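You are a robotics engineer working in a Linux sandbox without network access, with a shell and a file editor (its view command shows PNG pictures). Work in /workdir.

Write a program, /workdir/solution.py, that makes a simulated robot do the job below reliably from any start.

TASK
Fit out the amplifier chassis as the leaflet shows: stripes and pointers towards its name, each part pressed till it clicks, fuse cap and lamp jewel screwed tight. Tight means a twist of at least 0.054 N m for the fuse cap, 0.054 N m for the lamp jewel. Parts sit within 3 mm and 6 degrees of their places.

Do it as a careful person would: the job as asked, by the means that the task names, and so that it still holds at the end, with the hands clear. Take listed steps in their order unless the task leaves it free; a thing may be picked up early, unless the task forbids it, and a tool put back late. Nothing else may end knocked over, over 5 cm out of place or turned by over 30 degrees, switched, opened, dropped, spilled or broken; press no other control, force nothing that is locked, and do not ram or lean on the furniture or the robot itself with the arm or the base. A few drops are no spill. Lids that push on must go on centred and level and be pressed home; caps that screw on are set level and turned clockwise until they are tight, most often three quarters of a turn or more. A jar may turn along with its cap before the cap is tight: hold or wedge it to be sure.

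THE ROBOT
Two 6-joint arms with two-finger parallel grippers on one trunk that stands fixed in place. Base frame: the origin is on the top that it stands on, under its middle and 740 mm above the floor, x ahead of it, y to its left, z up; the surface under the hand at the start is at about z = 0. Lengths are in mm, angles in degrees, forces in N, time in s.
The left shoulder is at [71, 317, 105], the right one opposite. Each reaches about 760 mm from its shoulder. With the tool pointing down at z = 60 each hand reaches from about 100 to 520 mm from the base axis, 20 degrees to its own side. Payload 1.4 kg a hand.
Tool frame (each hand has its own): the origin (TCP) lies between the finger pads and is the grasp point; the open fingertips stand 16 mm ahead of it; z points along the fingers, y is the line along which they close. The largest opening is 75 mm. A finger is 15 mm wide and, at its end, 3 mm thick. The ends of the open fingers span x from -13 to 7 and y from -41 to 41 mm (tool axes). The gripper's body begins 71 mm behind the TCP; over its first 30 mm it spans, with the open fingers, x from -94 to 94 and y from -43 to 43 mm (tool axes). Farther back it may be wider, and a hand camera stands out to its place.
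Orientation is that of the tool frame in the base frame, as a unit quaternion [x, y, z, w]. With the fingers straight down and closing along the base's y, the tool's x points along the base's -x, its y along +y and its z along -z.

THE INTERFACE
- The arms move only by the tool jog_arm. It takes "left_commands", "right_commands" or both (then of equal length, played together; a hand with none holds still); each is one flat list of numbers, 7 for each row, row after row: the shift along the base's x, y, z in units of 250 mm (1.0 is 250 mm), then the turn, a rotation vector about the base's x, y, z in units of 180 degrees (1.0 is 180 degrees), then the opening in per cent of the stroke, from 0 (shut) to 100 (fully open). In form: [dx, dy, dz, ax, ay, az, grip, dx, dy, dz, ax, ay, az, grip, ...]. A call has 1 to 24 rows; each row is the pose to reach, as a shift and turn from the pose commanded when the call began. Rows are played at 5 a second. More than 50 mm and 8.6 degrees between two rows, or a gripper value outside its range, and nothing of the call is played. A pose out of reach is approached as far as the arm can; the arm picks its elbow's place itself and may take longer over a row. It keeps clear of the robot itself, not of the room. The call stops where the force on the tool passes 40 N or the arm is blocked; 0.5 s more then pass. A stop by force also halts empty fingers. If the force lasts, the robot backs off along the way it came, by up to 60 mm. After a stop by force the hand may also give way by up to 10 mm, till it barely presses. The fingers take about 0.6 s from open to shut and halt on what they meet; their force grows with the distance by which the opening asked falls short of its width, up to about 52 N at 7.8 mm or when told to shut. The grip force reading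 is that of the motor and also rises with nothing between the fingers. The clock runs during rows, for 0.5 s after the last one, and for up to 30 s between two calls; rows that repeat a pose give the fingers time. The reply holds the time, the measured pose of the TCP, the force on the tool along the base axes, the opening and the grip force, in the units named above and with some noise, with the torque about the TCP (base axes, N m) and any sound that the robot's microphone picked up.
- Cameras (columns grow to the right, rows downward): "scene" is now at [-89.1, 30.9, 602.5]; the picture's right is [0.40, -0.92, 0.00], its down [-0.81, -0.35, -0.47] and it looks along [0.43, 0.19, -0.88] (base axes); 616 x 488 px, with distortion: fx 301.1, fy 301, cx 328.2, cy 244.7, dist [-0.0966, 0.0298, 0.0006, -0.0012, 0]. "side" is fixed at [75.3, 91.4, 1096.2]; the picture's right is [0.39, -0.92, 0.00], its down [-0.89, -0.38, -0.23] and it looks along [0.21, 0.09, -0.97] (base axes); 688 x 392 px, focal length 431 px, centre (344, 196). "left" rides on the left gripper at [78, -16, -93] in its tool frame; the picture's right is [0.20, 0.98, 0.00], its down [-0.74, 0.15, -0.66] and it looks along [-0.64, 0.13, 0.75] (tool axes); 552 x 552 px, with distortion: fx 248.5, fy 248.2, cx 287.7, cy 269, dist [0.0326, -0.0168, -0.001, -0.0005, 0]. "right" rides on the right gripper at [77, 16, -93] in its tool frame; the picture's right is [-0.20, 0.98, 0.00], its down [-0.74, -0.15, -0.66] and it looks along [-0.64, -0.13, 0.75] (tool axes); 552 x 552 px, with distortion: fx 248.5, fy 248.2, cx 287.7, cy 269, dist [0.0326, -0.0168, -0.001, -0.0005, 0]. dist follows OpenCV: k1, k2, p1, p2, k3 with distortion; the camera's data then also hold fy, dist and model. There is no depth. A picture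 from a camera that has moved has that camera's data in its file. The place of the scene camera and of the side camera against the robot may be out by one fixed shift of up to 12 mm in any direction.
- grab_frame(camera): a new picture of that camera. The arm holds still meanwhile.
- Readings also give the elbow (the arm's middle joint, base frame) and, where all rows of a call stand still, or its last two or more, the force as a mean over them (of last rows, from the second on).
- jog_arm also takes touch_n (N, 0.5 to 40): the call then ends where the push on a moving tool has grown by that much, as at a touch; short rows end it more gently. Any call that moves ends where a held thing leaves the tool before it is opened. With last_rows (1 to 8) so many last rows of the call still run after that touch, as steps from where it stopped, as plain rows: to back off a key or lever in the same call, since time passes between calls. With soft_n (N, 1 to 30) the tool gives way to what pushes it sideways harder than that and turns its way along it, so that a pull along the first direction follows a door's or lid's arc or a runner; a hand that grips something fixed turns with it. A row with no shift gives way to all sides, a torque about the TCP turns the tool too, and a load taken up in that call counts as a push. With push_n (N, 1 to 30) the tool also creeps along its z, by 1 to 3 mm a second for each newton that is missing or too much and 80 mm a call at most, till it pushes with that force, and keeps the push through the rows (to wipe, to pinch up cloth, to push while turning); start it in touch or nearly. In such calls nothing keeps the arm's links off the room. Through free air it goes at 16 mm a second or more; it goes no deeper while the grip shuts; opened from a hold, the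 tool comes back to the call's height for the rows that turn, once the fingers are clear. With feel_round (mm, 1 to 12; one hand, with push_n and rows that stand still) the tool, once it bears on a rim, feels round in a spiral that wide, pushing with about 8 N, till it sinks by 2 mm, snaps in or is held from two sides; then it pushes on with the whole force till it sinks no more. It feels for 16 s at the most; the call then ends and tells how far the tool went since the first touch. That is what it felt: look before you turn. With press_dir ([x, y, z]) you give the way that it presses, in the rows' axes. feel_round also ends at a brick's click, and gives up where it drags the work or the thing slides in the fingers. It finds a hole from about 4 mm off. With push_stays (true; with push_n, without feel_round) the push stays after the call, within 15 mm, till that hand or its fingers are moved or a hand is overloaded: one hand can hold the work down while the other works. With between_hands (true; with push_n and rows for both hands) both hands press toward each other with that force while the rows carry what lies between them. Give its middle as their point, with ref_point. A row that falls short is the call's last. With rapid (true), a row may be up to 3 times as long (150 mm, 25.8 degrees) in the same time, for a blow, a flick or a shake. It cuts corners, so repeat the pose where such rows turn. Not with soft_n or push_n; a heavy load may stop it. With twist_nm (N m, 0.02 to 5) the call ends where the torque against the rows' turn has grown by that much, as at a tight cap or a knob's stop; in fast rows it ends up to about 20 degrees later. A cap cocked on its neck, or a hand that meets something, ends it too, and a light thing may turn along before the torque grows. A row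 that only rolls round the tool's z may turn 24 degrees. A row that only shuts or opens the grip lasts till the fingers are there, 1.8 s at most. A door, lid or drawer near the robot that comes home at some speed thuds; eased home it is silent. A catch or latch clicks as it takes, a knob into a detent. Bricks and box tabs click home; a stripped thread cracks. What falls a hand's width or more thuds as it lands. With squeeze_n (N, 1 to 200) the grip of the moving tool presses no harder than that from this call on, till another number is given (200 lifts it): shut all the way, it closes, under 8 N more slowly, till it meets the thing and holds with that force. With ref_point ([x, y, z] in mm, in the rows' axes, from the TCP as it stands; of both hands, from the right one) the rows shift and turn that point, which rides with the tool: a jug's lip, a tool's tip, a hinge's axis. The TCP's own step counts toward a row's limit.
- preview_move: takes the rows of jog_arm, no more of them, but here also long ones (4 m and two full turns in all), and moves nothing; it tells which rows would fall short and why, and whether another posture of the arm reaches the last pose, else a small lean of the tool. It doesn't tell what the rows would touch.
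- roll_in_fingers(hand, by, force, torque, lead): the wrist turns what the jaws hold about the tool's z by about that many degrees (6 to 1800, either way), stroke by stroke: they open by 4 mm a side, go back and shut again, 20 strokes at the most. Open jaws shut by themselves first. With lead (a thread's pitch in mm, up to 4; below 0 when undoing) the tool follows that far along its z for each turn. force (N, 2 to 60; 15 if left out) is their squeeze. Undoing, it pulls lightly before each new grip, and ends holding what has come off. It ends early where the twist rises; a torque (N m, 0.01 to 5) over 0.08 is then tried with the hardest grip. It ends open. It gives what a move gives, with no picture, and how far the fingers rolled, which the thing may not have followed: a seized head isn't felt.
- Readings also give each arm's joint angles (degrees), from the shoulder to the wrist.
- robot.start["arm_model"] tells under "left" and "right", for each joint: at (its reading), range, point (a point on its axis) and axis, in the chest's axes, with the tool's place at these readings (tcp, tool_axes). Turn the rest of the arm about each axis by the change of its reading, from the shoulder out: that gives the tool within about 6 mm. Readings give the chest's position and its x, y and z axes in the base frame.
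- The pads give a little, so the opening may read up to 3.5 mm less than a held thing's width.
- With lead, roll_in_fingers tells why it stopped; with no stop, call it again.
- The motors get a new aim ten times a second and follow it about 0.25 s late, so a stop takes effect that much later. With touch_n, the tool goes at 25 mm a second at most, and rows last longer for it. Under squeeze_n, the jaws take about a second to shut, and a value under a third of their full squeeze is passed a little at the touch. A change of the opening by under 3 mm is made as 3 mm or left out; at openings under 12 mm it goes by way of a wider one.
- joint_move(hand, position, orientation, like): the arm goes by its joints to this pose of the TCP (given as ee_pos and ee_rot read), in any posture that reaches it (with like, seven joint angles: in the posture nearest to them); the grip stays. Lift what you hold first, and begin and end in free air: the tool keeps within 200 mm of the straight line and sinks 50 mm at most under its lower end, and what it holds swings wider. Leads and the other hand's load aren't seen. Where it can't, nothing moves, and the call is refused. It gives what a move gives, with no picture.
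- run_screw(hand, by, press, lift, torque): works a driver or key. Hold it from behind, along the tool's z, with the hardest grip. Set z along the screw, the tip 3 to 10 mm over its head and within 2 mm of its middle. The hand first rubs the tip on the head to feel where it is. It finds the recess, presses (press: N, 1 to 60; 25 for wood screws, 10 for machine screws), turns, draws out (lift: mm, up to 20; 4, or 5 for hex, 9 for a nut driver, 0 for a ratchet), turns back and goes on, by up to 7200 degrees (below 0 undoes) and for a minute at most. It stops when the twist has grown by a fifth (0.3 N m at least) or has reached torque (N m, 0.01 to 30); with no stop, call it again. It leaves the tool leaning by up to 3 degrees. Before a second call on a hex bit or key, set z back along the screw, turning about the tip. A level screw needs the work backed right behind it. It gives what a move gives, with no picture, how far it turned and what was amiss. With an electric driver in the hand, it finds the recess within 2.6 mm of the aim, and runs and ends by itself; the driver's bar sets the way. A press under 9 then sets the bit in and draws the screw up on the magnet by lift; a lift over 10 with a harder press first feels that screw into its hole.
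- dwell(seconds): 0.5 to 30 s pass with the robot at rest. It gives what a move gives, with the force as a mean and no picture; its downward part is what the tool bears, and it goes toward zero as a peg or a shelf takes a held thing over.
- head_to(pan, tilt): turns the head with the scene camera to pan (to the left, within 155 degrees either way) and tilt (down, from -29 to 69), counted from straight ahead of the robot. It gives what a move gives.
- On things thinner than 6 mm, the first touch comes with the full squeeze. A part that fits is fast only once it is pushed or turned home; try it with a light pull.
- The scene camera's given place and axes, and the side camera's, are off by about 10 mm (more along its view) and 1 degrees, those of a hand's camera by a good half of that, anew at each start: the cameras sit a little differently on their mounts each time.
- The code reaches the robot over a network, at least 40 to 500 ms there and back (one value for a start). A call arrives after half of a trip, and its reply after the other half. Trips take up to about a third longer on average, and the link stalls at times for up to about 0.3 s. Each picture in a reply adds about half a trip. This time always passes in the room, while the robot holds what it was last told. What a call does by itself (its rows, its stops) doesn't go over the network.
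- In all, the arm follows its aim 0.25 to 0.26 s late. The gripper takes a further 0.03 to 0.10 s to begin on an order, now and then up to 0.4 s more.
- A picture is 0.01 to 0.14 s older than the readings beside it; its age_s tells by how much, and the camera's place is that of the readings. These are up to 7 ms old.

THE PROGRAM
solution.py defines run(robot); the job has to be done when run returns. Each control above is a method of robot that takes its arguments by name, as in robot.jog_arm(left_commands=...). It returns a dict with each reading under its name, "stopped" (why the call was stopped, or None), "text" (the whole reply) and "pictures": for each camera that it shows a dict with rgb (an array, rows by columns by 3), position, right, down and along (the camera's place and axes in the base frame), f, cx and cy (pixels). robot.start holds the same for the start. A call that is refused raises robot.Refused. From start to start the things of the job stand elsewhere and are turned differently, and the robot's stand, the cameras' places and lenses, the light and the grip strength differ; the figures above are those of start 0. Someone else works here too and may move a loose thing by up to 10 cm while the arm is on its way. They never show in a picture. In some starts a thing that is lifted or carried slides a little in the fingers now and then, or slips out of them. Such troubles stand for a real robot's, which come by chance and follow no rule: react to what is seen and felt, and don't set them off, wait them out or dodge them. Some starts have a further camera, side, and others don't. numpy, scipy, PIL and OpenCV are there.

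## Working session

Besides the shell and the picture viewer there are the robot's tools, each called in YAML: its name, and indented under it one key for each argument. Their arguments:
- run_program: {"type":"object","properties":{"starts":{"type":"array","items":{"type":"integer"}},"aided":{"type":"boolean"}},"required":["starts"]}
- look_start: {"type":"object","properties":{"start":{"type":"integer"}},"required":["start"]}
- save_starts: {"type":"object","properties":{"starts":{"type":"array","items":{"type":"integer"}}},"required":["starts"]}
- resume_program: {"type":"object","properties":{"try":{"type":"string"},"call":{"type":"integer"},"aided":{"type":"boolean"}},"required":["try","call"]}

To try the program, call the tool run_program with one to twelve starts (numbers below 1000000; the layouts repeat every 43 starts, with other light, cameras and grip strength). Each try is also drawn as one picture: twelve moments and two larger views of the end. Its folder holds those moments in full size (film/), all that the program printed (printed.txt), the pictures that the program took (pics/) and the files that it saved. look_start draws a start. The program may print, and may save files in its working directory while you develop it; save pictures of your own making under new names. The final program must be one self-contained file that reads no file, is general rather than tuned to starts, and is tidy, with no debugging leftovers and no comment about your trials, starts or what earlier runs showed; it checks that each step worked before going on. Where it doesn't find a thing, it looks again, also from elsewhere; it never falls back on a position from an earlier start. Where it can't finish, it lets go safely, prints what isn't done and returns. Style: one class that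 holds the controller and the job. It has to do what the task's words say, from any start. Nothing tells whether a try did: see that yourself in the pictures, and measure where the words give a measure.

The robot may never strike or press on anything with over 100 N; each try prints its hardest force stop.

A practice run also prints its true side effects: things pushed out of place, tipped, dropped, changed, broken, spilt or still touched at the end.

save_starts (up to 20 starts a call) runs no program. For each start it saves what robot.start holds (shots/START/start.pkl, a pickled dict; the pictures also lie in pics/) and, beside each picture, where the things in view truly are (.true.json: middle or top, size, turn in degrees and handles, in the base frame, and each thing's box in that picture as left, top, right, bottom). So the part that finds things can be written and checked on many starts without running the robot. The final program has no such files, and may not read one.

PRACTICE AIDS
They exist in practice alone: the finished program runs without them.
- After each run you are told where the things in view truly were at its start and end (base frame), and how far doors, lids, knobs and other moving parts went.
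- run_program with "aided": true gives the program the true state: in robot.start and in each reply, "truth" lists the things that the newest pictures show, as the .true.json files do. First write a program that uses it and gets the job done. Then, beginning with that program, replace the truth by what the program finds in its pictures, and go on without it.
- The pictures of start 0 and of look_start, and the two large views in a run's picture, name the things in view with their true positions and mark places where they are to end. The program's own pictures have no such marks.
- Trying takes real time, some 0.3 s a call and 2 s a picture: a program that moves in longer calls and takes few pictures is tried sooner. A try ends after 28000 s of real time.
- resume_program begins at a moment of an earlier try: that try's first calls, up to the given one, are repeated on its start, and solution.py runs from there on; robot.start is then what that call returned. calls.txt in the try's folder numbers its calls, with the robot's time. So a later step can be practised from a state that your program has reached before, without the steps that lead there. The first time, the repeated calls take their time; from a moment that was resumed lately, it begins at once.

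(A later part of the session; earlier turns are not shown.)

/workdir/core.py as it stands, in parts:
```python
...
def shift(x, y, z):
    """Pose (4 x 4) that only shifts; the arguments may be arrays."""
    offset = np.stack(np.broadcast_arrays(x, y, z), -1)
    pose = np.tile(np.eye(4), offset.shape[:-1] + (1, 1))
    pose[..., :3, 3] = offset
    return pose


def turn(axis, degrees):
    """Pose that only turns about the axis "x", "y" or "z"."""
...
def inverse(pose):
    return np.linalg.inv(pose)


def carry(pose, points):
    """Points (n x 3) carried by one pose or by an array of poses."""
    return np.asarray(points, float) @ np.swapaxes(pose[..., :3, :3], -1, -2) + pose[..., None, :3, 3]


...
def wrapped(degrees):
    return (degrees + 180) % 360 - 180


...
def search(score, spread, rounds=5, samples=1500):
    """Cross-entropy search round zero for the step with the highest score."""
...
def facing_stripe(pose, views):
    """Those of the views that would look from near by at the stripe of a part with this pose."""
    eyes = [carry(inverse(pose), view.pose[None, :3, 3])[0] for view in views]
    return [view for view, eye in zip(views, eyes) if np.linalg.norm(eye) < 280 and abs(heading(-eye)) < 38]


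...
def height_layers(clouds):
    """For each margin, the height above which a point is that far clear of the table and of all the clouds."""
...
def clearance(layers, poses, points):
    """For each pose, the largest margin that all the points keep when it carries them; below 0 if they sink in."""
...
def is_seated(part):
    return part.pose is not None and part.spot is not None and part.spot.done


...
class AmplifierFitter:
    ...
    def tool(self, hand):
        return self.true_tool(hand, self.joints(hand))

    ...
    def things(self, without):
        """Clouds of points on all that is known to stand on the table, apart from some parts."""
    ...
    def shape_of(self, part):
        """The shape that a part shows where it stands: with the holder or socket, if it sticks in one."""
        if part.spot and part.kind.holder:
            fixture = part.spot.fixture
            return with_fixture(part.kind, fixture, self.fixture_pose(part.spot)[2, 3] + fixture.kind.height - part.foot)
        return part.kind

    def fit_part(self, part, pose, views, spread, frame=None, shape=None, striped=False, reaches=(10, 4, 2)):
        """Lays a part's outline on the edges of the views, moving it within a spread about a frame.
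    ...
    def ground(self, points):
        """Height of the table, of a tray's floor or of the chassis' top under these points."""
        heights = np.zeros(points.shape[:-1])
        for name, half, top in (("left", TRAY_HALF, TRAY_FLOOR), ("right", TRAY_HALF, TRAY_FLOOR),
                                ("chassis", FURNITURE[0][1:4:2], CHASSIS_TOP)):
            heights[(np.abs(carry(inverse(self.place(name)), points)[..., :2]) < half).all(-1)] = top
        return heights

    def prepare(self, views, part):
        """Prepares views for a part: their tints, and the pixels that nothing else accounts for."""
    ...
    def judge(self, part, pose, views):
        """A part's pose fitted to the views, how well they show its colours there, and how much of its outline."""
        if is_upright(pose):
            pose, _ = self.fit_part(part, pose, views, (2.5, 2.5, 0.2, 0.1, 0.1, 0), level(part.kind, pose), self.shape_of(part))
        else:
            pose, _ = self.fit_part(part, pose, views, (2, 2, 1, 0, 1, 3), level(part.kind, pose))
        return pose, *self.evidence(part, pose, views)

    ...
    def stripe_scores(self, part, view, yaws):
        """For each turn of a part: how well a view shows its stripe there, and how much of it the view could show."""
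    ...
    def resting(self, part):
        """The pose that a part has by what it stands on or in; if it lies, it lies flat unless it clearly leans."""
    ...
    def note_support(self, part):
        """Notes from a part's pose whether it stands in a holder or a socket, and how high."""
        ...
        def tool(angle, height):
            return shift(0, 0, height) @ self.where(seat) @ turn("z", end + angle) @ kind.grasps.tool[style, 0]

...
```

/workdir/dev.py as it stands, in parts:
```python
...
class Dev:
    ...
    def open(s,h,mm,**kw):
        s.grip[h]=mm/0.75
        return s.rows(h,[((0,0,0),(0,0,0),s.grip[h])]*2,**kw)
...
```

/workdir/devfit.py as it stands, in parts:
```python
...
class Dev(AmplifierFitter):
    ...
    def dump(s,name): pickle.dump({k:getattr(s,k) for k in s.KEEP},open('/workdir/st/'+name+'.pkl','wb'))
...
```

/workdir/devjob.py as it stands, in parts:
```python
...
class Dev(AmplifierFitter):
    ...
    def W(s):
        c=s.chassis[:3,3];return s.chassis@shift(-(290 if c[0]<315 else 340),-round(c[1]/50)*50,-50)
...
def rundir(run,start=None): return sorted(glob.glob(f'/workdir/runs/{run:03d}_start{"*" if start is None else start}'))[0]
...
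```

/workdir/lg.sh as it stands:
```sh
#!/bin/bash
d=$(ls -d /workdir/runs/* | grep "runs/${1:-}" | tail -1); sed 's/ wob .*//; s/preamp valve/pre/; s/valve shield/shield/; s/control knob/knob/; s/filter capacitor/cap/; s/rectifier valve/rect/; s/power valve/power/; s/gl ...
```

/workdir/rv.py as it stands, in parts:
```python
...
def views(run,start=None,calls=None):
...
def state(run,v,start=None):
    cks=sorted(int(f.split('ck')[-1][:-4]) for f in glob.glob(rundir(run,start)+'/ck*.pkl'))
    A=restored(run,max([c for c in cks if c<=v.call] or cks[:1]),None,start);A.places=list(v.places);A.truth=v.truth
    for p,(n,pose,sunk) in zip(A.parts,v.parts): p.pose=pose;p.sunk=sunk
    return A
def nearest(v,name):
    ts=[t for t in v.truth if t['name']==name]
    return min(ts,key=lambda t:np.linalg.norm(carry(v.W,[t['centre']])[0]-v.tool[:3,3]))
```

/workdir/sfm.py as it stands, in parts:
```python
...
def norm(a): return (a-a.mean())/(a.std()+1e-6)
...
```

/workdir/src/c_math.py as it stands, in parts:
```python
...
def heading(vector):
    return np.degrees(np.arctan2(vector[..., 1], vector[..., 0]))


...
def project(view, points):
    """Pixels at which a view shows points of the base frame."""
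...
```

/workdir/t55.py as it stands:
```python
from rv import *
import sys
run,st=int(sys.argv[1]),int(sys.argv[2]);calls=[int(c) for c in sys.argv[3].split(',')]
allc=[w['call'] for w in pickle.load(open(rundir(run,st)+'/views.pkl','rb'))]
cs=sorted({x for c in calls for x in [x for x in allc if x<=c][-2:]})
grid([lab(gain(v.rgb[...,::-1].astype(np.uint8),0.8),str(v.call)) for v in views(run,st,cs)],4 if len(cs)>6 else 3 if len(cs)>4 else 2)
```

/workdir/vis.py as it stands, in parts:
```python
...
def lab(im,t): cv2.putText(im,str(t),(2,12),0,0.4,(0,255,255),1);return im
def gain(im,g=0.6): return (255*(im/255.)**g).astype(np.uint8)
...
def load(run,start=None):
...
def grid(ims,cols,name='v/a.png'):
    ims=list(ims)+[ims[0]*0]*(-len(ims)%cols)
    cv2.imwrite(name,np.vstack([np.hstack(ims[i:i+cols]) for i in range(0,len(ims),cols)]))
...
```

```bash
cd /workdir && cat t61.py; cat rv.py | head -30; python3 - <<'E'
import pickle
for st,lo in ((119,255),(118,0)):
    L=pickle.load(open(f'/workdir/runs/053_start{st}/views.pkl','rb'))
    last=None
    for w in L:
        for t in w['truth'] or ():
            if t['name']=='rectifier valve' and w['call']>lo:
                k=(tuple(t['centre']),t['yaw'],t['tilt'],tuple(t['foot_top_z']))
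                if k!=last: print(st,w['call'],k)
                last=k
print(t)
E
```

```text
import re,glob,collections,numpy as np
D=collections.defaultdict(list)
for d in sorted(glob.glob('runs/0[345]*_start*')):
    if int(d[5:8])<36: continue
    try: L=open(d+'/log.txt').read().split('\n')
    except: continue
    last=None
    for l in L:
        m=re.search(r'held (.*?) at .* yaw (\S+) tilt .*true yaw (\S+)',l)
        if m: last=m
        if 'press True' in l and last and last[1]!='valve shield':
            D[last[1]].append((float(last[3]),d[5:]));last=None
for k,v in D.items():
    a=np.array([x[0] for x in v]);print(k,len(a),'mean %.1f sd %.1f'%(a.mean(),a.std()),[x for x in v if abs(x[0])>=3])
"""offline access to the views of a job run"""
from vis import *
import devjob,glob
from devjob import rundir,restored,f1
def views(run,start=None,calls=None):
    d=rundir(run,start);out=[]
    grabs=[int(l.split()[0]) for l in open(d+'/calls.txt') if 'grab_frame' in l]
    pics=sorted((f for f in glob.glob(d+'/pics/*.png') if int(f.split('/')[-1].split('_')[0])),key=lambda f:int(f.split('/')[-1].split('_')[0]))
    name=dict(zip(grabs[::-1],pics[::-1]))
    for w in pickle.load(open(d+'/views.pkl','rb')):
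        if calls is not None and w['call'] not in calls: continue
        v=SimpleNamespace(**w);v.rgb=np.ascontiguousarray(cv2.imread(name[v.call])[...,::-1]).astype(np.float32)
        v.grey=v.rgb.mean(2);v.free=np.ones(v.grey.shape,np.float32);v.gradients=gradients(v.rgb)
        c=v.places[0][:3,3];v.W=v.places[0]@shift(-(290 if c[0]<315 else 340),-round(c[1]/50)*50,-50)
        AmplifierFitter.mask_gripper(SimpleNamespace(finger_lines=lambda h,o:AmplifierFitter.finger_lines(None,h,o)),v)
        out.append(v)
    return out
def state(run,v,start=None):
    cks=sorted(int(f.split('ck')[-1][:-4]) for f in glob.glob(rundir(run,start)+'/ck*.pkl'))
    A=restored(run,max([c for c in cks if c<=v.call] or cks[:1]),None,start);A.places=list(v.places);A.truth=v.truth
    for p,(n,pose,sunk) in zip(A.parts,v.parts): p.pose=pose;p.sunk=sunk
    return A
def nearest(v,name):
    ts=[t for t in v.truth if t['name']==name]
    return min(ts,key=lambda t:np.linalg.norm(carry(v.W,[t['centre']])[0]-v.tool[:3,3]))
119 263 ((340.0, 308.0, 136.0), -90.0, 0, (87.0, 186.0))
119 266 ((339.0, 309.0, 117.0), -90.0, 0, (68.0, 166.0))
119 279 ((343.0, 308.0, 100.0), -91.0, 4, (49.0, 150.0))
119 316 ((343.0, 308.0, 100.0), -91.0, 3, (49.0, 150.0))
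119 652 ((343.0, 308.0, 100.0), -90.0, 3, (49.0, 150.0))
118 9 ((444.0, 349.0, 25.0), -80.0, 95, (-6.0, 57.0))
118 79 ((443.0, 349.0, 25.0), -80.0, 95, (-6.0, 57.0))
118 114 ((444.0, 349.0, 25.0), -80.0, 95, (-6.0, 57.0))
118 286 ((445.0, 349.0, 25.0), -80.0, 95, (-7.0, 57.0))
118 302 ((419.0, 311.0, 92.0), 57.0, 0, (42.0, 141.0))
118 310 ((419.0, 311.0, 73.0), 57.0, 1, (24.0, 123.0))
118 317 ((419.0, 312.0, 56.0), 57.0, 0, (7.0, 105.0))
118 345 ((341.0, 107.0, 136.0), -95.0, 0, (86.0, 185.0))
118 348 ((340.0, 107.0, 116.0), -95.0, 0, (67.0, 166.0))
118 360 ((340.0, 107.0, 99.0), -94.0, 1, (49.0, 149.0))
118 384 ((340.0, 108.0, 99.0), -95.0, 1, (49.0, 148.0))
118 402 ((340.0, 108.0, 99.0), -95.0, 0, (50.0, 148.0))
118 883 ((341.0, 108.0, 99.0), -95.0, 0, (50.0, 148.0))
{'name': 'lamp jewel', 'centre': [324.0, -128.0, 61.0], 'size': [22.0, 22.0, 20.0], 'yaw': -131.0, 'tilt': 0, 'foot_top_z': [51.0, 71.0]}
```

```bash
cd /workdir && for d in runs/05[123]_start*; do grep -h "press True" $d/log.txt | sed "s|^|$(basename $d) |"; done | sed 's/[][]//g' | awk '{d=sqrt($6*$6+$7*$7); if (d>1.8) print $0, d}'; for d in runs/05[123]_start*; do grep -h "press True" $d/log.txt; done | wc -l
```

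```text
051_start108  762  1860s   press True 1.1 -1.5 -0.7 1.86011
051_start110  418  1034s   press True -0.5 2.5 1.1 2.54951
051_start110  453  1128s   press True -0.1 1.9 0.7 1.90263
052_start111  765  1733s   press True -1.0 -1.9 0.1 2.14709
052_start114  116   272s   press True 2.1 0.4 -0.1 2.13776
052_start114  398   891s   press True 2.2 0.5 -0.5 2.2561
052_start114  522  1166s   press True -2.2 2.9 -0.1 3.64005
052_start115  256   589s   press True -0.0 2.1 -0.2 2.1
052_start115  429   990s   press True -1.3 1.4 0.2 1.9105
053_start118  590  1409s   press True -0.5 2.1 0.5 2.1587
053_start119  273   644s   press True 5.6 -0.8 0.8 5.65685
053_start119  799  1840s   press True -1.7 -2.2 0.4 2.78029
053_start119  831  1916s   press True -2.0 -0.9 0.2 2.19317
252
```

```bash
cd /workdir && W=170 ./lg.sh '053_start118$' | awk '$1>=295 && $1<=360' | cut -c1-170 | head -60; python3 t55.py 53 128 542,558,644
```

```text
 296 706s opening 30
 296 706s PUT [79.1 310.4 -43] yaw 280
 301 723s settle [-0.9 1.2 -2.5] [-2 -0.3 -1.2] [-0.5 0.4 -0.3] q [-29.4 17.3 111.9 53.2 30.4 89.5]
 302 723s held rect at [78 310.1 -7.3] yaw -79.8 tilt 0.2 | err [-1 -1 -0.3] T 147 tilt 0 foot -8 sup 0.45 0.39 apart 1 marks 10
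 302 723s holder 0.61 left
 304 732s lower [4.1 -2.6 12.9] F [-0.1 1.5 2.8]
 305 734s felt 1.6
 309 746s settle [0.8 0.4 -1.1] [-1.2 -0.3 -0.7] [-0.2 0 0.2] q [-29.4 19.4 113.7 49.7 30.4 89]
 310 746s held rect at [77.9 310.6 -25.3] yaw -79.9 tilt 0.3 | err [-1.2 -0.6 0.7] T 147 tilt 1 foot -26 sup 0.46 0.43 apart 4.4 marks 5
 310 746s holder 0.62 left
 312 754s lower [1.4 0.4 -0.8] F [-0.9 -0.8 -0.4]
 317 761s m True 0.32 0.47 rect at [78.8 310.6 -42.9] yaw -160.9 | err [-0.2 -1.4 0.1] T 147 tilt 0 foot -43 marks 9
 317 761s === seat 4 rect cpu 88
 321 768s m True 0.23 0.55 rect at [78.3 310.9 -42.9] yaw -160.9 | err [-0.7 -1.1 0.1] T 147 tilt 0 foot -43 marks 0
 325 772s m True 0.23 0.53 rect at [78.3 310.8 -42.8] yaw 151.1 | err [-0.7 -1.2 0.2] T 147 tilt 0 foot -43 marks 0
 329 779s m True 0.22 0.47 rect at [78.2 310.6 -42.9] yaw 151.6 tilt 0.3 | err [-0.7 -1.2 0.1] T 147 tilt 0 foot -43 known marks 0
 329 779s plan rect [78.2 310.6 -42.9] left cost 10.6 tilt 20 az -80 h 62 yaw 0 final 0.2s
 329 779s PICK left rect at [78.2 310.6 -42.9] yaw 151.6 tilt 0.3 | err [-0.7 -1.2 0.1] T 147 tilt 0 foot -43
 334 792s m True 0.48 0.45 rect at [79.1 311.5 -43] yaw 151.6 | err [0 -0.4 0] T 147 tilt 0 foot -43 known marks 0
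 337 798s m True 0.63 0.45 rect at [79.1 311.5 -43] yaw 151.6 tilt 0.2 | err [-0.1 -0.5 0] T 147 tilt 0 foot -43 known marks 0
 340 804s opening 37.5
 340 804s PUT [0 108 0] yaw 0
 345 818s held rect at [0.6 108.6 37] yaw 0.2 tilt 0.4 | err [-0.6 1.3 0] T -5 tilt 0 foot 36 sup 0.57 0.55 apart 4.8 marks 12
 348 824s held rect at [-0.2 107.9 17.8] yaw 0.1 tilt 0.4 | err [-0.4 0.7 0.8] T -5 tilt 0 foot 17 sup 0.66 0.63 apart 5 marks 12
 350 830s lower [0.4 -0.3 9.1] F [0.2 -0.8 4.3]
 350 830s gap [0.4 -0.3 9.1] F [0.2 -0.8 4.3]
 351 833s gap [1.1 0.6 5.2] F [-1 1.2 8.4]
 352 835s gap [0.5 0 3.9] F [-1 0.4 14.1]
 353 837s ! heard: snap
 353 837s gap [0.9 1.2 -1] F [0.2 2.1 17.4]
 353 837s gap [0.9 1.2 -1] F [0.2 2.1 17.4]
 354 839s press True [0.8 -0.4 0]
 356 843s === seat 5 pre cpu 94
 360 849s m True 0.53 0.40 pre at [-75.4 230.2 -41] yaw 8.2 | err [0.6 0.2 0] T 8 tilt 0 foot -41 known marks 7
```

View /workdir/v/a.png

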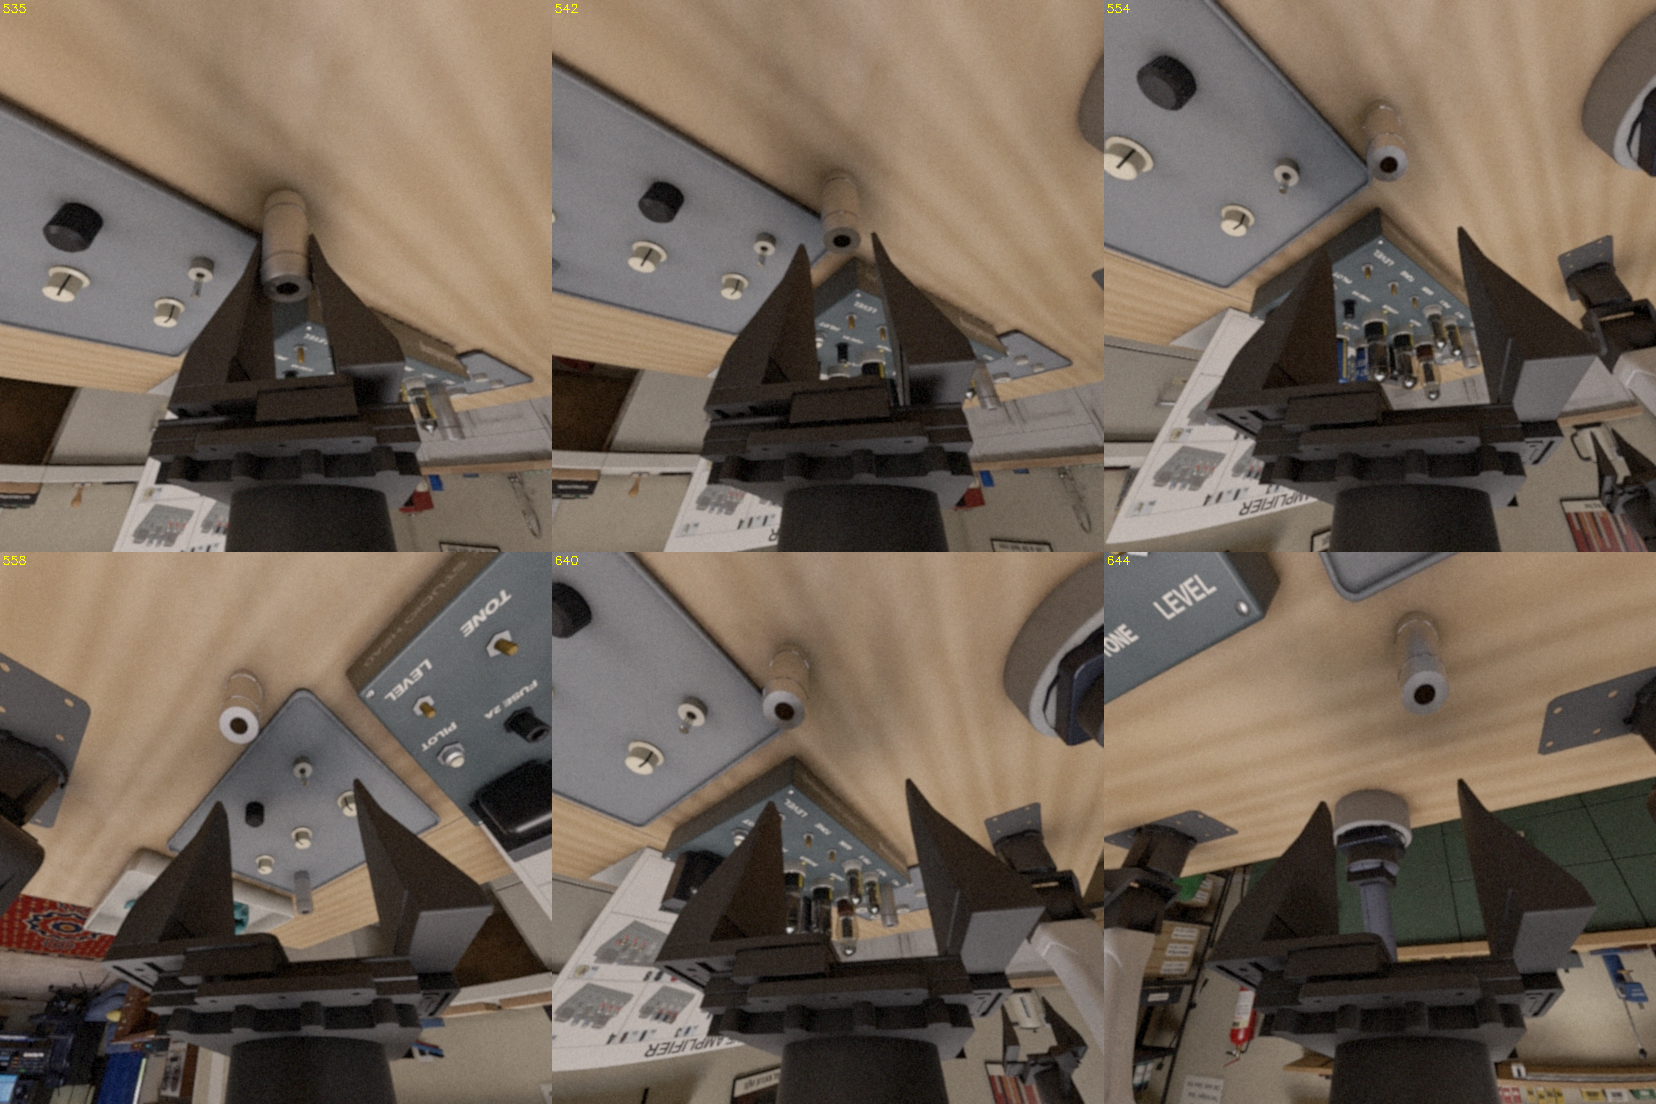

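```bash
cd /workdir && grep -n "^def " src/c_math.py | tr '\n' ';'; echo; sed -n '/^def make_shape/,/^def make_spot/p' src/c_math.py | head -120; sed -n '/^def tints/,/^$/p' src/c_math.py; sed -n '/^def fit_outline/,/^def /p' src/c_math.py
```

```text
5:def shift(x, y, z):;13:def turn(axis, degrees):;24:def to_pose(step):;32:def to_step(pose):;36:def small_step(pose):;42:def inverse(pose):;46:def carry(pose, points):;51:def unit(vector):;55:def wrapped(degrees):;59:def heading(vector):;66:def project(view, points):;77:def sample(image, pixels):;86:def gradients(image):;91:def tints(rgb):;108:def in_sight(view, points):;112:def pixel_slopes(view, frame, points):;118:def level_grid(centre, half_x, half_y, pitch):;124:def peak_offset(before, at, after):;129:def search(score, spread, rounds=5, samples=1500):;142:def mark_picture(name, width, height):;164:def edge_candidates(view, pixels, normals, signs, reach):;183:def fit_outline(outlines, spread, reaches=(12, 5, 2.5), mean=None):;229:def spread_along(line, pitch):;236:def turned_points(profile, pitch):;245:def box_points(x0, x1, y0, y1, z0, z1, pitch):;252:def finger_points(opening):;263:def gripper_points(opening):;274:def tray_outline(eye):;288:def inside_body(profile, points, slack=0.0):;293:def inside_gripper(opening, points, slack=1.5):;301:def body_outline(kind, eye, pitch=1.5):;325:def stripe_line(kind, pitch):;330:def stripe_outline(kind):;338:def facing_stripe(pose, views):;344:def behind_body(kind, points, eye):;350:def map_cells(points):;355:def height_layers(clouds):;367:def clearance(layers, poses, points):;384:def make_shape(profile, rims):;390:def with_fixture(kind, fixture, top):;399:def paint_dabs(kind, paints):;413:def ways_to_hold(kind, styles):;431:def make_kind(name, facts):;452:def make_spot(landmark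, local, sunk=0.0, fixture=None, kind=None):;458:def suits(spot, part):;462:def is_seated(part):;466:def middle(part):;470:def overlap(part, other):;475:def level(kind, pose):;480:def is_upright(pose):;484:def turn_costs(here, there):;
def make_shape(profile, rims):
    radii, heights = np.transpose(profile)
    return SimpleNamespace(profile=profile, rims=rims, radius=radii.max(), height=heights.max(),
                           cloud=turned_points(profile, 1.3), hull=turned_points(profile, 11))


def with_fixture(kind, fixture, top):
    """The shape of a part together with the socket or holder that it stands in, up to a height."""
    radii, heights = np.transpose(kind.profile)
    low, radius = top - fixture.kind.height, fixture.kind.radius
    profile = ((0, low), (radius, low), (radius, top), (np.interp(top, heights, radii), top),
               *(point for point in kind.profile if point[1] > top))
    return SimpleNamespace(profile=profile, rims=(low, top, *kind.rims))


def paint_dabs(kind, paints):
    """Where a kind's colours show and where not: towards the eye, aside, height, tint, share of the score."""
    radii, heights = np.transpose(kind.profile)
    dabs = []
    for radius, low, high, tint in paints:
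        levels = np.linspace(low, high, 2 + int((high - low) / 14))
        share = 0.5 / len(levels) / len(paints)
        for z, side in product(levels, (-1, 1)):
            beside = np.interp(z, heights, radii) + 7
            dabs.append((0.85 * radius, side * 0.5 * radius, z, TINTS.index(tint), share))
            dabs.append((0, side * beside, min(z, kind.height - 4), TINTS.index(tint), -share / 2))
    return np.array(dabs, np.float32)


def ways_to_hold(kind, styles):
    """The tool's poses in a part's frame, by style (tilt, height and depth of the grip, lowest fingertip) and azimuth."""
    tilt, grip, depth, bare = np.transpose(styles)
    tools = shift(0, 0, grip) @ turn("y", 180 - tilt) @ shift(1.5, 0, -depth)
    tips = carry(tools, [(-5, 0, 16), (5.5, 0, 16), (-17, 0, 1)])[..., 2].min(1)
    palm = carry(tools, spread_along(PALM, 5))
    beside = np.linalg.norm(palm[..., :2], axis=-1) > kind.radius + 6
    usable = (tips >= bare) & (beside | (np.abs(palm[..., 2] - kind.height / 2) > kind.height / 2 + 6)).all(1)
    cosine, sine = np.abs(np.cos(np.radians(tilt))) + 1e-3, np.abs(np.sin(np.radians(tilt))) + 1e-3
    lengthwise = np.where(np.abs(tilt) < 90, kind.height - tips, grip + 16) + 14
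    retreat = np.minimum(lengthwise / cosine, (kind.radius + 30 - depth * sine) / sine)
    cost = (np.minimum(np.abs(tilt), 70) / 45) ** 2 + (depth - kind.depth).clip(0) ** 3 / 400
    tools = turn("z", AZIMUTHS) @ tools[usable, None]
    eyes = carry(tools, [(78, 0, -93)])[..., 0, :]
    blind = np.interp(np.abs(heading(-eyes)) + (np.linalg.norm(eyes[..., :2], axis=-1) < 45) * 90, (20, 50), (0, 1))
    return SimpleNamespace(tool=tools, retreat=retreat[usable], tilt=tilt[usable], cost=cost[usable], blind=blind)


def make_kind(name, facts):
    kind = make_shape(facts["profile"], facts["rims"])
    vars(kind).update({"pointer": False, "clarity": 1.0, "faint": False, "mouth": 0, **facts}, name=name)
    kind.pointed = kind.pointer or kind.stripe is not None
    kind.core = kind.hull * 0.65 + [0, 0, 0.175 * kind.height]
    kind.dabs, kind.lying_dabs = paint_dabs(kind, kind.paints), paint_dabs(kind, facts.get("lying_paints", kind.paints))
    styles = list(product(range(-90, 91, 10), kind.grips, [kind.depth], [kind.bare]))
    kind.grasps = ways_to_hold(kind, styles)
    styles += product([*range(-130, -40, 10), *range(50, 131, 10)], kind.side_grips, np.add(SIDE_DEPTHS, max(10 - kind.radius, 0)), [-99])
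    kind.side_grasps = ways_to_hold(kind, styles)
    radii, heights = np.transpose(kind.profile)
    kind.width = 2 * np.interp(kind.grips + kind.side_grips, heights, radii).min()
    kind.opening = 2 * kind.radius + FINGER_GAP
    kind.hand = np.vstack([gripper_points(kind.opening), finger_points(kind.width)])
    tilts = turn("y", np.arange(86, 101)) @ shift(0, 0, -kind.height / 2)
    lowest = carry(tilts, kind.cloud)[..., 2].min(1)
    kind.lying = shift(0, 0, -lowest.max()) @ tilts[lowest.argmax()]
    kind.screwed = kind.rest > 0 and not kind.push
    return kind


def make_spot(landmark, local, sunk=0.0, fixture=None, kind=None):
def tints(rgb):
    """How well each pixel shows each of the TINTS; its colour is given in units of the trays' grey."""
    red, green, blue = cv2.split(np.log(cv2.GaussianBlur(rgb, (0, 0), 1.0) + 0.03))
    ramp = lambda value, none, full: np.clip((value - none) / (full - none), 0, 1)
    reddish, bluish = ramp(red - green, 0.35, 0.6), ramp(blue - red, 0.25, 0.5)
    plain = (1 - reddish) * (1 - bluish)
    cream = ramp(green - blue, 0.04, 0.1) * ramp(red - green, 0.16, 0.11) * ramp(green, -0.6, -0.35)
    yellow = ramp(green - blue, 0.4, 0.7) * ramp(red - green, 0.4, 0.25)
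    dark, smoky = ramp(green, -0.4, -0.85) * plain, ramp(green, -0.08, -0.35) * plain
    shades = np.log(cv2.GaussianBlur(rgb.mean(2), (0, 0), 0.6) + 0.1)
    down, right = np.gradient(shades)
    a, b, c = (cv2.GaussianBlur(square, (0, 0), 2.0) for square in (right * right, right * down, down * down))
    glinting = ramp(np.sqrt(((a + c) / 2 - np.hypot((a - c) / 2, b)).clip(0)), 0.015, 0.065)
    streaked = ramp(np.sqrt(a + c), 0.012, 0.05)
    return np.array([dark, smoky, bluish, reddish, cream, yellow, glinting, streaked], np.float16)

def fit_outline(outlines, spread, reaches=(12, 5, 2.5), mean=None):
    """Fits the step of a rigid thing's frame that lays its outline on the edges of one or more views.

    outlines(step) gives (view, frame, points, tangents, signs) for each view. Returns the step,
    the information that the edges give on it and the share of the outline that lies on an edge."""
    spread = np.maximum(spread, 1e-3)
    mean = np.zeros(6) if mean is None else mean
    step, information, support = np.zeros(6), np.zeros((6, 6)), 0.0
    for reach in reaches:
        found = []
        for view, frame, points, tangents, signs in outlines(step):
            if len(points):
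                pixels = project(view, carry(frame, points))
                normals = unit(project(view, carry(frame, points + 0.1 * tangents)) - pixels)[:, ::-1] * [1, -1]
                slopes = np.einsum("ni,nij->nj", normals, pixel_slopes(view, frame, points))
                found.append((slopes, *edge_candidates(view, pixels, normals, signs, reach)))
        if not found:
            return step, np.zeros((6, 6)), 0.0
        slopes, offsets, weights = (np.concatenate(column) for column in zip(*found))
        move = np.zeros(6)
        if reach > 3:
            lags = np.arange(-reach - 3, reach + 3.1, 0.25)
            table = (weights[..., None] * np.exp(-0.5 * ((lags - offsets[..., None]) / (0.4 + reach / 12)) ** 2)).max(1)

            def score(moves):
                index = np.clip(np.round((moves @ slopes.T - lags[0]) * 4).astype(int), 0, len(lags) - 1)
                prior = (((step + moves - mean) / spread) ** 2).sum(1)
                return table[np.arange(len(table)), index].sum(1) - 0.004 * len(table) * prior

            pixel_gain = np.sqrt((slopes ** 2).mean(0)) + 1e-9
            move = search(score, np.minimum(spread, 0.6 * reach / pixel_gain))
        for sigma in (1.0, 0.8, 0.6, 0.5, 0.5):
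            gaps = offsets - (slopes @ move)[:, None]
            pull = weights * np.exp(-0.5 * (gaps / sigma) ** 2)
            support = pull.max(1).mean()
            pull = pull / (pull.sum(1, keepdims=True) + 0.15)
            information = slopes.T * pull.sum(1) @ slopes
            move = move + np.linalg.solve(information + np.diag(spread ** -2.0),
                                          slopes.T @ (pull * gaps).sum(1) - (step + move - mean) / spread ** 2)
        step = to_step(to_pose(step) @ to_pose(move))
    return step, information, support


# ---------------------------------------------------------------- shapes


def spread_along(line, pitch):
```

```bash
cd /workdir && nproc && cat > t62.py <<'E'
from rv import *
import sys,re
from multiprocessing import Pool
def job(a):
    run,st=a;out=[];rng=np.random.default_rng(st)
    calls=[int(l.split()[0]) for l in open(rundir(run,st)+'/log.txt') if re.search('measure.*valve shield at',l)]
    if st==128: calls+=[554,558,640,644,705,709]
    for v in views(run,st,set(calls)):
        A=state(run,v,st)
        sh=[p for p in A.parts if p.kind.name=='valve shield' and not is_seated(p)]
        ts=[t for t in v.truth if t['name']=='valve shield' and t['tilt']<3 and t['foot_top_z'][0]<52 and t['foot_top_z'][0]!=48 and t['foot_top_z'][0]!=49]
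        if not ts: continue
        t=min(ts,key=lambda t:np.linalg.norm(carry(v.W,[t['centre']])[0]-v.tool[:3,3]))
        c=carry(v.W,[t['centre']])[0]
        p=min(sh,key=lambda p:np.linalg.norm(p.pose[:2,3]-c[:2]) if p.pose is not None else 5)
        for k in range(4):
            d=np.zeros(3) if k==0 else (turn('z',rng.uniform(0,360))[:3,0]*rng.uniform(25,50))
            q=c+d;p.pose=shift(q[0],q[1],A.ground(q[None])[0]);A.note_support(p);p.spot=None
            if k and clearance(height_layers(A.things([p])),p.pose,p.kind.core)<0: continue
            A.prepare([v],p)
            pose,paint,sup=A.judge(p,p.pose,[v])
            out.append((run,st,v.call,k>0,A.ground(q[None])[0],paint,sup))
    return out
if __name__=='__main__':
    R=[(int(d[5:8]),int(d.split('start')[1])) for d in sorted(glob.glob('runs/05[123]_start*'))]
    o=np.array(sum(Pool(4).map(job,R),[]),float);pickle.dump(o,open('sh.pkl','wb'))
    for f in (0,1):
        for g in (0,5,50):
            a=o[(o[:,3]==f)&(o[:,4]==g)]
            if len(a): print('false' if f else 'true',g,len(a),'paint',np.percentile(a[:,5],[0,5,50,95,100]).round(2).tolist(),'sup',np.percentile(a[:,6],[0,5,50,95,100]).round(2).tolist(),'m',np.percentile(a[:,6]+.3*a[:,5].clip(0,.5),[0,5,50,95,100]).round(2).tolist())
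E
OMP_NUM_THREADS=1 timeout 570 python3 t62.py
```

```text
2multiprocessing.pool.RemoteTraceback: 
"""
Traceback (most recent call last):
  File "/workdir/t62.py", line 18, in job
    q=c+d;p.pose=shift(q[0],q[1],A.ground(q[None])[0]);A.note_support(p);p.spot=None
                                 ~~~~~~~~^^^^^^^^^
  File "/workdir/core.py", line 1396, in ground
    heights[(np.abs(carry(inverse(self.place(name)), points)[..., :2]) < half).all(-1)] = top
                                  ~~~~~~~~~~^^^^^^
  File "/workdir/core.py", line 719, in place
    return self.places[self.landmark[name]]
           ~~~~~~~~~~~^^^^^^^^^^^^^^^^^^^^^
IndexError: list index out of range
"""

The above exception was the direct cause of the following exception:

Traceback (most recent call last):
  File "/workdir/t62.py", line 26, in <module>
    o=np.array(sum(Pool(4).map(job,R),[]),float);pickle.dump(o,open('sh.pkl','wb'))
                   ~~~~~~~~~~~^^^^^^^
IndexError: list index out of range
```

```bash
cd /workdir && sed -i 's/if re.search(.measure.\*valve shield at.,l)\]/if re.search("measure.*valve shield at",l) and int(l.split()[0])>80]/; s/Pool(4)/Pool(2)/' t62.py && OMP_NUM_THREADS=1 timeout 570 python3 t62.py 2>&1 | tail -12
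```

```text
The above exception was the direct cause of the following exception:

Traceback (most recent call last):
  File "/workdir/t62.py", line 26, in <module>
    o=np.array(sum(Pool(2).map(job,R),[]),float);pickle.dump(o,open('sh.pkl','wb'))
                   ~~~~~~~~~~~^^^^^^^
IndexError: list index out of range
```

```bash
cd /workdir && sed -i 's/A.places=list(v.places);/A.places=list(v.places)+A.places[len(v.places):];/' rv.py && OMP_NUM_THREADS=1 timeout 570 python3 t62.py 2>&1 | tail -12
```

```text
true 0 52 paint [0.07, 0.1, 0.26, 0.55, 0.71] sup [0.24, 0.26, 0.34, 0.39, 0.41] m [0.3, 0.32, 0.43, 0.52, 0.55]
true 5 145 paint [0.03, 0.14, 0.48, 0.61, 0.66] sup [0.0, 0.28, 0.36, 0.48, 0.65] m [0.01, 0.37, 0.48, 0.6, 0.77]
false 0 109 paint [-0.1, -0.04, 0.03, 0.19, 0.44] sup [0.02, 0.03, 0.07, 0.15, 0.18] m [0.02, 0.04, 0.09, 0.19, 0.24]
false 5 450 paint [-0.17, -0.04, 0.05, 0.23, 0.49] sup [0.0, 0.03, 0.09, 0.19, 0.25] m [0.01, 0.03, 0.11, 0.22, 0.35]
false 50 1 paint [0.3, 0.3, 0.3, 0.3, 0.3] sup [0.1, 0.1, 0.1, 0.1, 0.1] m [0.19, 0.19, 0.19, 0.19, 0.19]
```

```bash
cd /workdir && cat t60.py | head -30; sed -n '/^def stripe_line/,/^def behind_body/p' src/c_math.py; cat > t63.py <<'E'
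from rv import *
import sys
run,st=53,118
ims=[]
for v in views(run,st,[325,329,334,337,345,348]):
    A=state(run,v,st);p=[p for p in A.parts if p.kind.name=='rectifier valve'][0]
    t=nearest(v,'rectifier valve');c=carry(v.W,[t['centre']])[0]
    P=shift(c[0],c[1],c[2]-49)@turn('z',t['yaw']+90+heading(v.W[:3,0]))
    px=project(v,carry(P,[(0,0,35)]))[0].astype(int)
    im=v.rgb[...,::-1].astype(np.uint8);x0,y0=max(px[0]-60,0),max(px[1]-60,0)
    im=cv2.resize(gain(im[y0:y0+120,x0:x0+120],0.8),None,fx=4,fy=4,interpolation=cv2.INTER_CUBIC)
    ims.append(lab(im,str(v.call)))
grid(ims,3)
E
python3 t63.py
```

```text
from rv import *
import sys
name=sys.argv[1];k=make_kind(name,KINDS[name]);ims=[]
run,st,calls=sys.argv[2].split(':')
for v in views(int(run),int(st),[int(c) for c in calls.split(',')]):
    t=nearest(v,name);c=carry(v.W,[t['centre']])[0]
    for dz in map(float,sys.argv[3].split(',')):
        im,pr=vcam(v,c,max(k.height*0.65,22),n=400);im=gain(im,0.7)
        P=shift(*c)@shift(0,0,dz-devjob.HT[name]/2-(1 if name=='valve shield' else 0));e=carry(inverse(P),[v.pose[:3,3]])[0];p,_=body_outline(k,e);p=p[~behind_body(k,p,e)]
        if dz<50: dots(im,pr(carry(P,p)))
        ims.append(lab(im,f'{st} {v.call} dz{dz}'))
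grid(ims,4)
def stripe_line(kind, pitch):
    radius, low, high = kind.stripe
    return spread_along([(-radius, 0, low), (-radius, 0, high)], pitch)


def stripe_outline(kind):
    """Points and tangents of the edges of a part's stripe."""
    line, across = stripe_line(kind, 1.5), np.array([0, 1.0, 0])
    sides = [point + share * STRIPE_WIDTH * across for point in (line[1:] + line[:-1]) / 2 for share in (-0.5, 0.5)]
    ends = [end + share * STRIPE_WIDTH * across for end in line[[0, -1]] for share in (-0.25, 0, 0.25)]
    return np.array(sides + ends), np.array([(0, 0, 1.0)] * len(sides) + [across] * len(ends))


def facing_stripe(pose, views):
    """Those of the views that would look from near by at the stripe of a part with this pose."""
    eyes = [carry(inverse(pose), view.pose[None, :3, 3])[0] for view in views]
    return [view for view, eye in zip(views, eyes) if np.linalg.norm(eye) < 280 and abs(heading(-eye)) < 38]


def behind_body(kind, points, eye):
```

View /workdir/v/a.png

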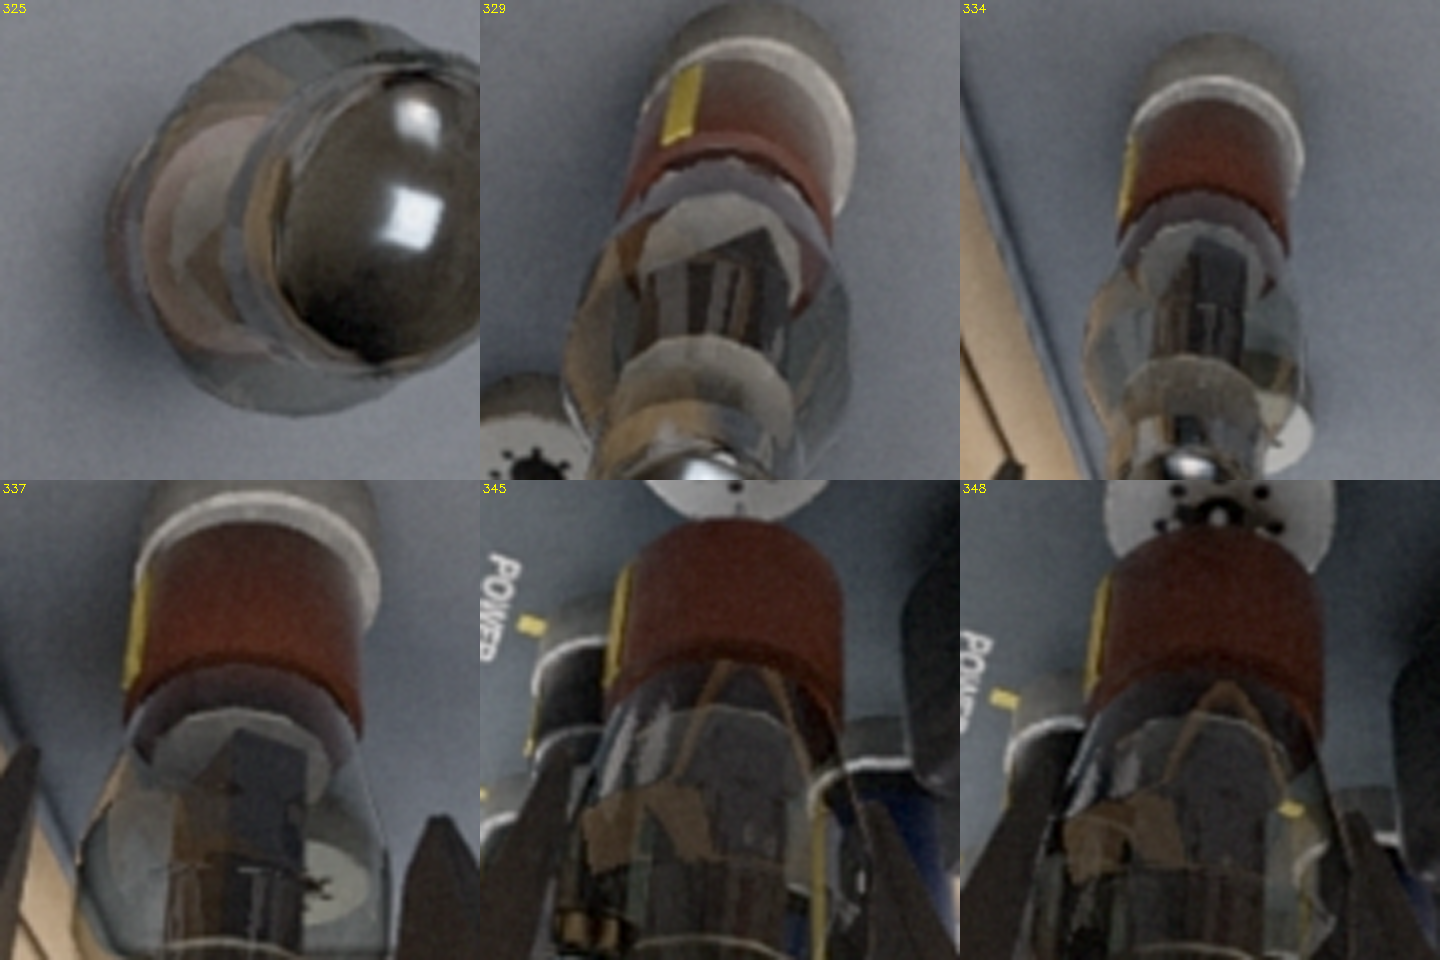

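```bash
cd /workdir && cat > t64.py <<'E'
from rv import *
import sys,re
from multiprocessing import Pool
def job(a):
    run,st=a;out=[]
    L=[(int(l.split()[0]),m[1]) for l in open(rundir(run,st)+'/log.txt') if (m:=re.search("measure True \S+ \S+ (filter capacitor|power valve|rectifier valve|preamp valve) at.* known",l)) and int(l.split()[0])>60]
    names=dict(L)
    for v in views(run,st,set(names)):
        A=state(run,v,st);name=names[v.call]
        if not any(t['name']==name for t in v.truth): continue
        t=nearest(v,name);c=carry(v.W,[t['centre']])[0]
        if t['tilt']>3 or t['foot_top_z'][0]>12: continue
        ps=[p for p in A.parts if p.kind.name==name and p.pose is not None]
        p=min(ps,key=lambda p:np.linalg.norm(p.pose[:2,3]-c[:2]));A.note_support(p)
        if not p.spot: continue
        true=t['yaw']+90+heading(v.W[:3,0])
        A.prepare([v],p);p.pose=A.resting(p)
        pose=A.judge(p,p.pose,[v])[0];pose=pose@turn('z',wrapped(true-heading(pose[:3,0]))+1)
        eye=carry(inverse(pose),v.pose[None,:3,3])[0]
        if not facing_stripe(pose,[v]): continue
        p.pose=pose
        if A.stripe_scores(p,v,np.array([0]))[0][0]<0.15: continue
        e=lambda P:wrapped(heading(P[:3,0])-true)
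        r=[e(A.fit_part(p,pose,[v],(0.3,0.3,0,0,0,4),None,A.shape_of(p),True,(3,2))[0]),
           e(A.fit_part(p,pose,[v],(0.3,0.3,0,0,0,4),None,None,True,(3,2))[0]),
           e(A.fit_part(p,pose,[v],(1,1,0,0,0,4),None,None,True,(5,3,2))[0]),
           e(A.fit_part(p,pose,[v],(1,1,0.3,0.7,0.7,4),None,None,True,(5,3,2))[0])]
        out.append((run,st,v.call,list(KINDS).index(name),abs(wrapped(t['yaw']+90))>15,*r))
    return out
if __name__=='__main__':
    R=[(int(d[5:8]),int(d.split('start')[1])) for d in sorted(glob.glob('runs/05[123]_start*'))]
    o=np.array(sum(Pool(2).map(job,R),[]),float);pickle.dump(o,open('yw.pkl','wb'))
    for k in range(4):
      for f in (0,1):
        a=o[(o[:,3]==k)&(o[:,4]==f)][:,5:]
        if len(a): print(k,f,len(a),'mean',a.mean(0),'sd',a.std(0).round(2).tolist(),'max',np.abs(a).max(0))
    print(o[np.abs(o[:,5:]).max(1)>3])
E
OMP_NUM_THREADS=1 timeout 570 python3 t64.py 2>&1 | tail -50
```

```text
/workdir/t64.py:6: SyntaxWarning: invalid escape sequence '\S'
  L=[(int(l.split()[0]),m[1]) for l in open(rundir(run,st)+'/log.txt') if (m:=re.search("measure True \S+ \S+ (filter capacitor|power valve|rectifier valve|preamp valve) at.* known",l)) and int(l.split()[0])>60]
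0 0 60 mean [-0.5 -0.5 -0.5 -0.6] sd [0.54, 0.57, 0.58, 0.63] max [1.3 1.4 1.4 1.5]
0 1 15 mean [-0.8 -0.7 -0.7 -0.8] sd [0.98, 0.81, 0.78, 0.85] max [2.7 2.3 2.2 2.7]
1 0 92 mean [0.4 0.5 0.5 0.6] sd [0.52, 0.56, 0.56, 0.55] max [1.6 1.6 1.6 2. ]
1 1 8 mean [0.3 0.1 0.1 0.3] sd [0.86, 0.36, 0.27, 0.36] max [2.5 0.7 0.5 1. ]
2 0 27 mean [-0.1 -0.1 -0.1  0.1] sd [0.35, 0.31, 0.31, 0.45] max [1.2 0.8 0.8 1.2]
2 1 16 mean [1.  0.5 0.4 0.5] sd [1.15, 0.6, 0.56, 0.92] max [4.4 1.4 1.5 2.2]
3 0 151 mean [0.4 0.4 0.4 0.5] sd [1.31, 1.39, 1.43, 1.44] max [5.2 5.6 5.7 5.8]
[[ 51.  106.  413.    3.    0.    5.2   5.6   5.7   5.8]
 [ 51.  106.  418.    3.    0.    4.3   3.9   3.3   3.3]
 [ 51.  106.  422.    3.    0.    4.    3.7   3.5   3.4]
 [ 51.  109.  337.    3.    0.    3.    3.2   3.3   3.4]
 [ 52.  112.  319.    2.    1.    4.4   1.2  -0.2   0.5]
 [ 52.  113.  285.    3.    0.    2.9   3.    3.1   3.1]
 [ 52.  115.  270.    3.    0.   -3.3  -4.4  -4.7  -4.6]
 [ 53.  119.  294.    3.    0.    2.4   3.2   3.5   3.1]
 [ 53.  121.  294.    3.    0.    3.1   2.9   2.8   2.9]]
```

```bash
cd /workdir && cat > t65.py <<'E'
from rv import *
import re
rows=[]
for d in sorted(glob.glob('runs/0[45]*_start*')):
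    if int(d[5:8])<43: continue
    try: L=open(d+'/log.txt').read().split('\n');V=pickle.load(open(d+'/views.pkl','rb'))
    except Exception: continue
    for l in L:
        if m:=re.search(r'PICK \w+ (.*?) at',l): name=m[1]
        if m:=re.search(r'PUT \[(.*?)\]',l): seat=np.array(m[1].split(),float)
        if (m:=re.search(r'press True \[(.*?)\]',l)) and KINDS[name]['holder']:
            g=np.array(m[1].split(),float);n=int(l.split()[0])
            for w in V:
                if w['call']>n:
                    c=w['places'][0][:3,3];o=np.array([290 if c[0]<315 else 340,round(c[1]/50)*50])
                    ts=[t for t in w['truth'] or () if t['name']==name and np.linalg.norm(t['centre'][:2]-o-seat[:2])<8]
                    if ts: rows.append((int(d[5:8]),int(d.split('start')[1]),n,list(KINDS).index(name),*g[:2],*(ts[0]['centre'][:2]-o-seat[:2]),ts[0]['tilt']));break
o=np.array(rows);print(len(o));print(o[(o[:,8]>=2)|(np.hypot(o[:,4],o[:,5])>2)|(np.hypot(o[:,6],o[:,7])>1.5)])
for k in range(4):
    a=o[o[:,3]==k];print(k,len(a),np.bincount(a[:,8].astype(int)))
E
python3 t65.py
```

```text
244
[[ 46.   98.  201.    2.    2.   -0.1   0.    0.    0. ]
 [ 47.  103.  239.    3.   -0.7   0.5   1.    0.    2. ]
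 [ 47.   99.  182.    1.    2.6  -1.3   1.    0.    0. ]
 [ 47.   99.  281.    2.    2.7   0.    1.    0.    1. ]
 [ 52.  114.  116.    0.    2.1   0.4   0.    0.    0. ]
 [ 52.  114.  398.    2.    2.2   0.5   1.    0.    0. ]
 [ 52.  115.  256.    2.   -0.    2.1  -2.    0.    1. ]
 [ 53.  119.  273.    2.    5.6  -0.8   3.    0.    4. ]]
0 60 [55  5]
1 60 [57  3]
2 30 [22  7  0  0  1]
3 94 [77 16  1]
```

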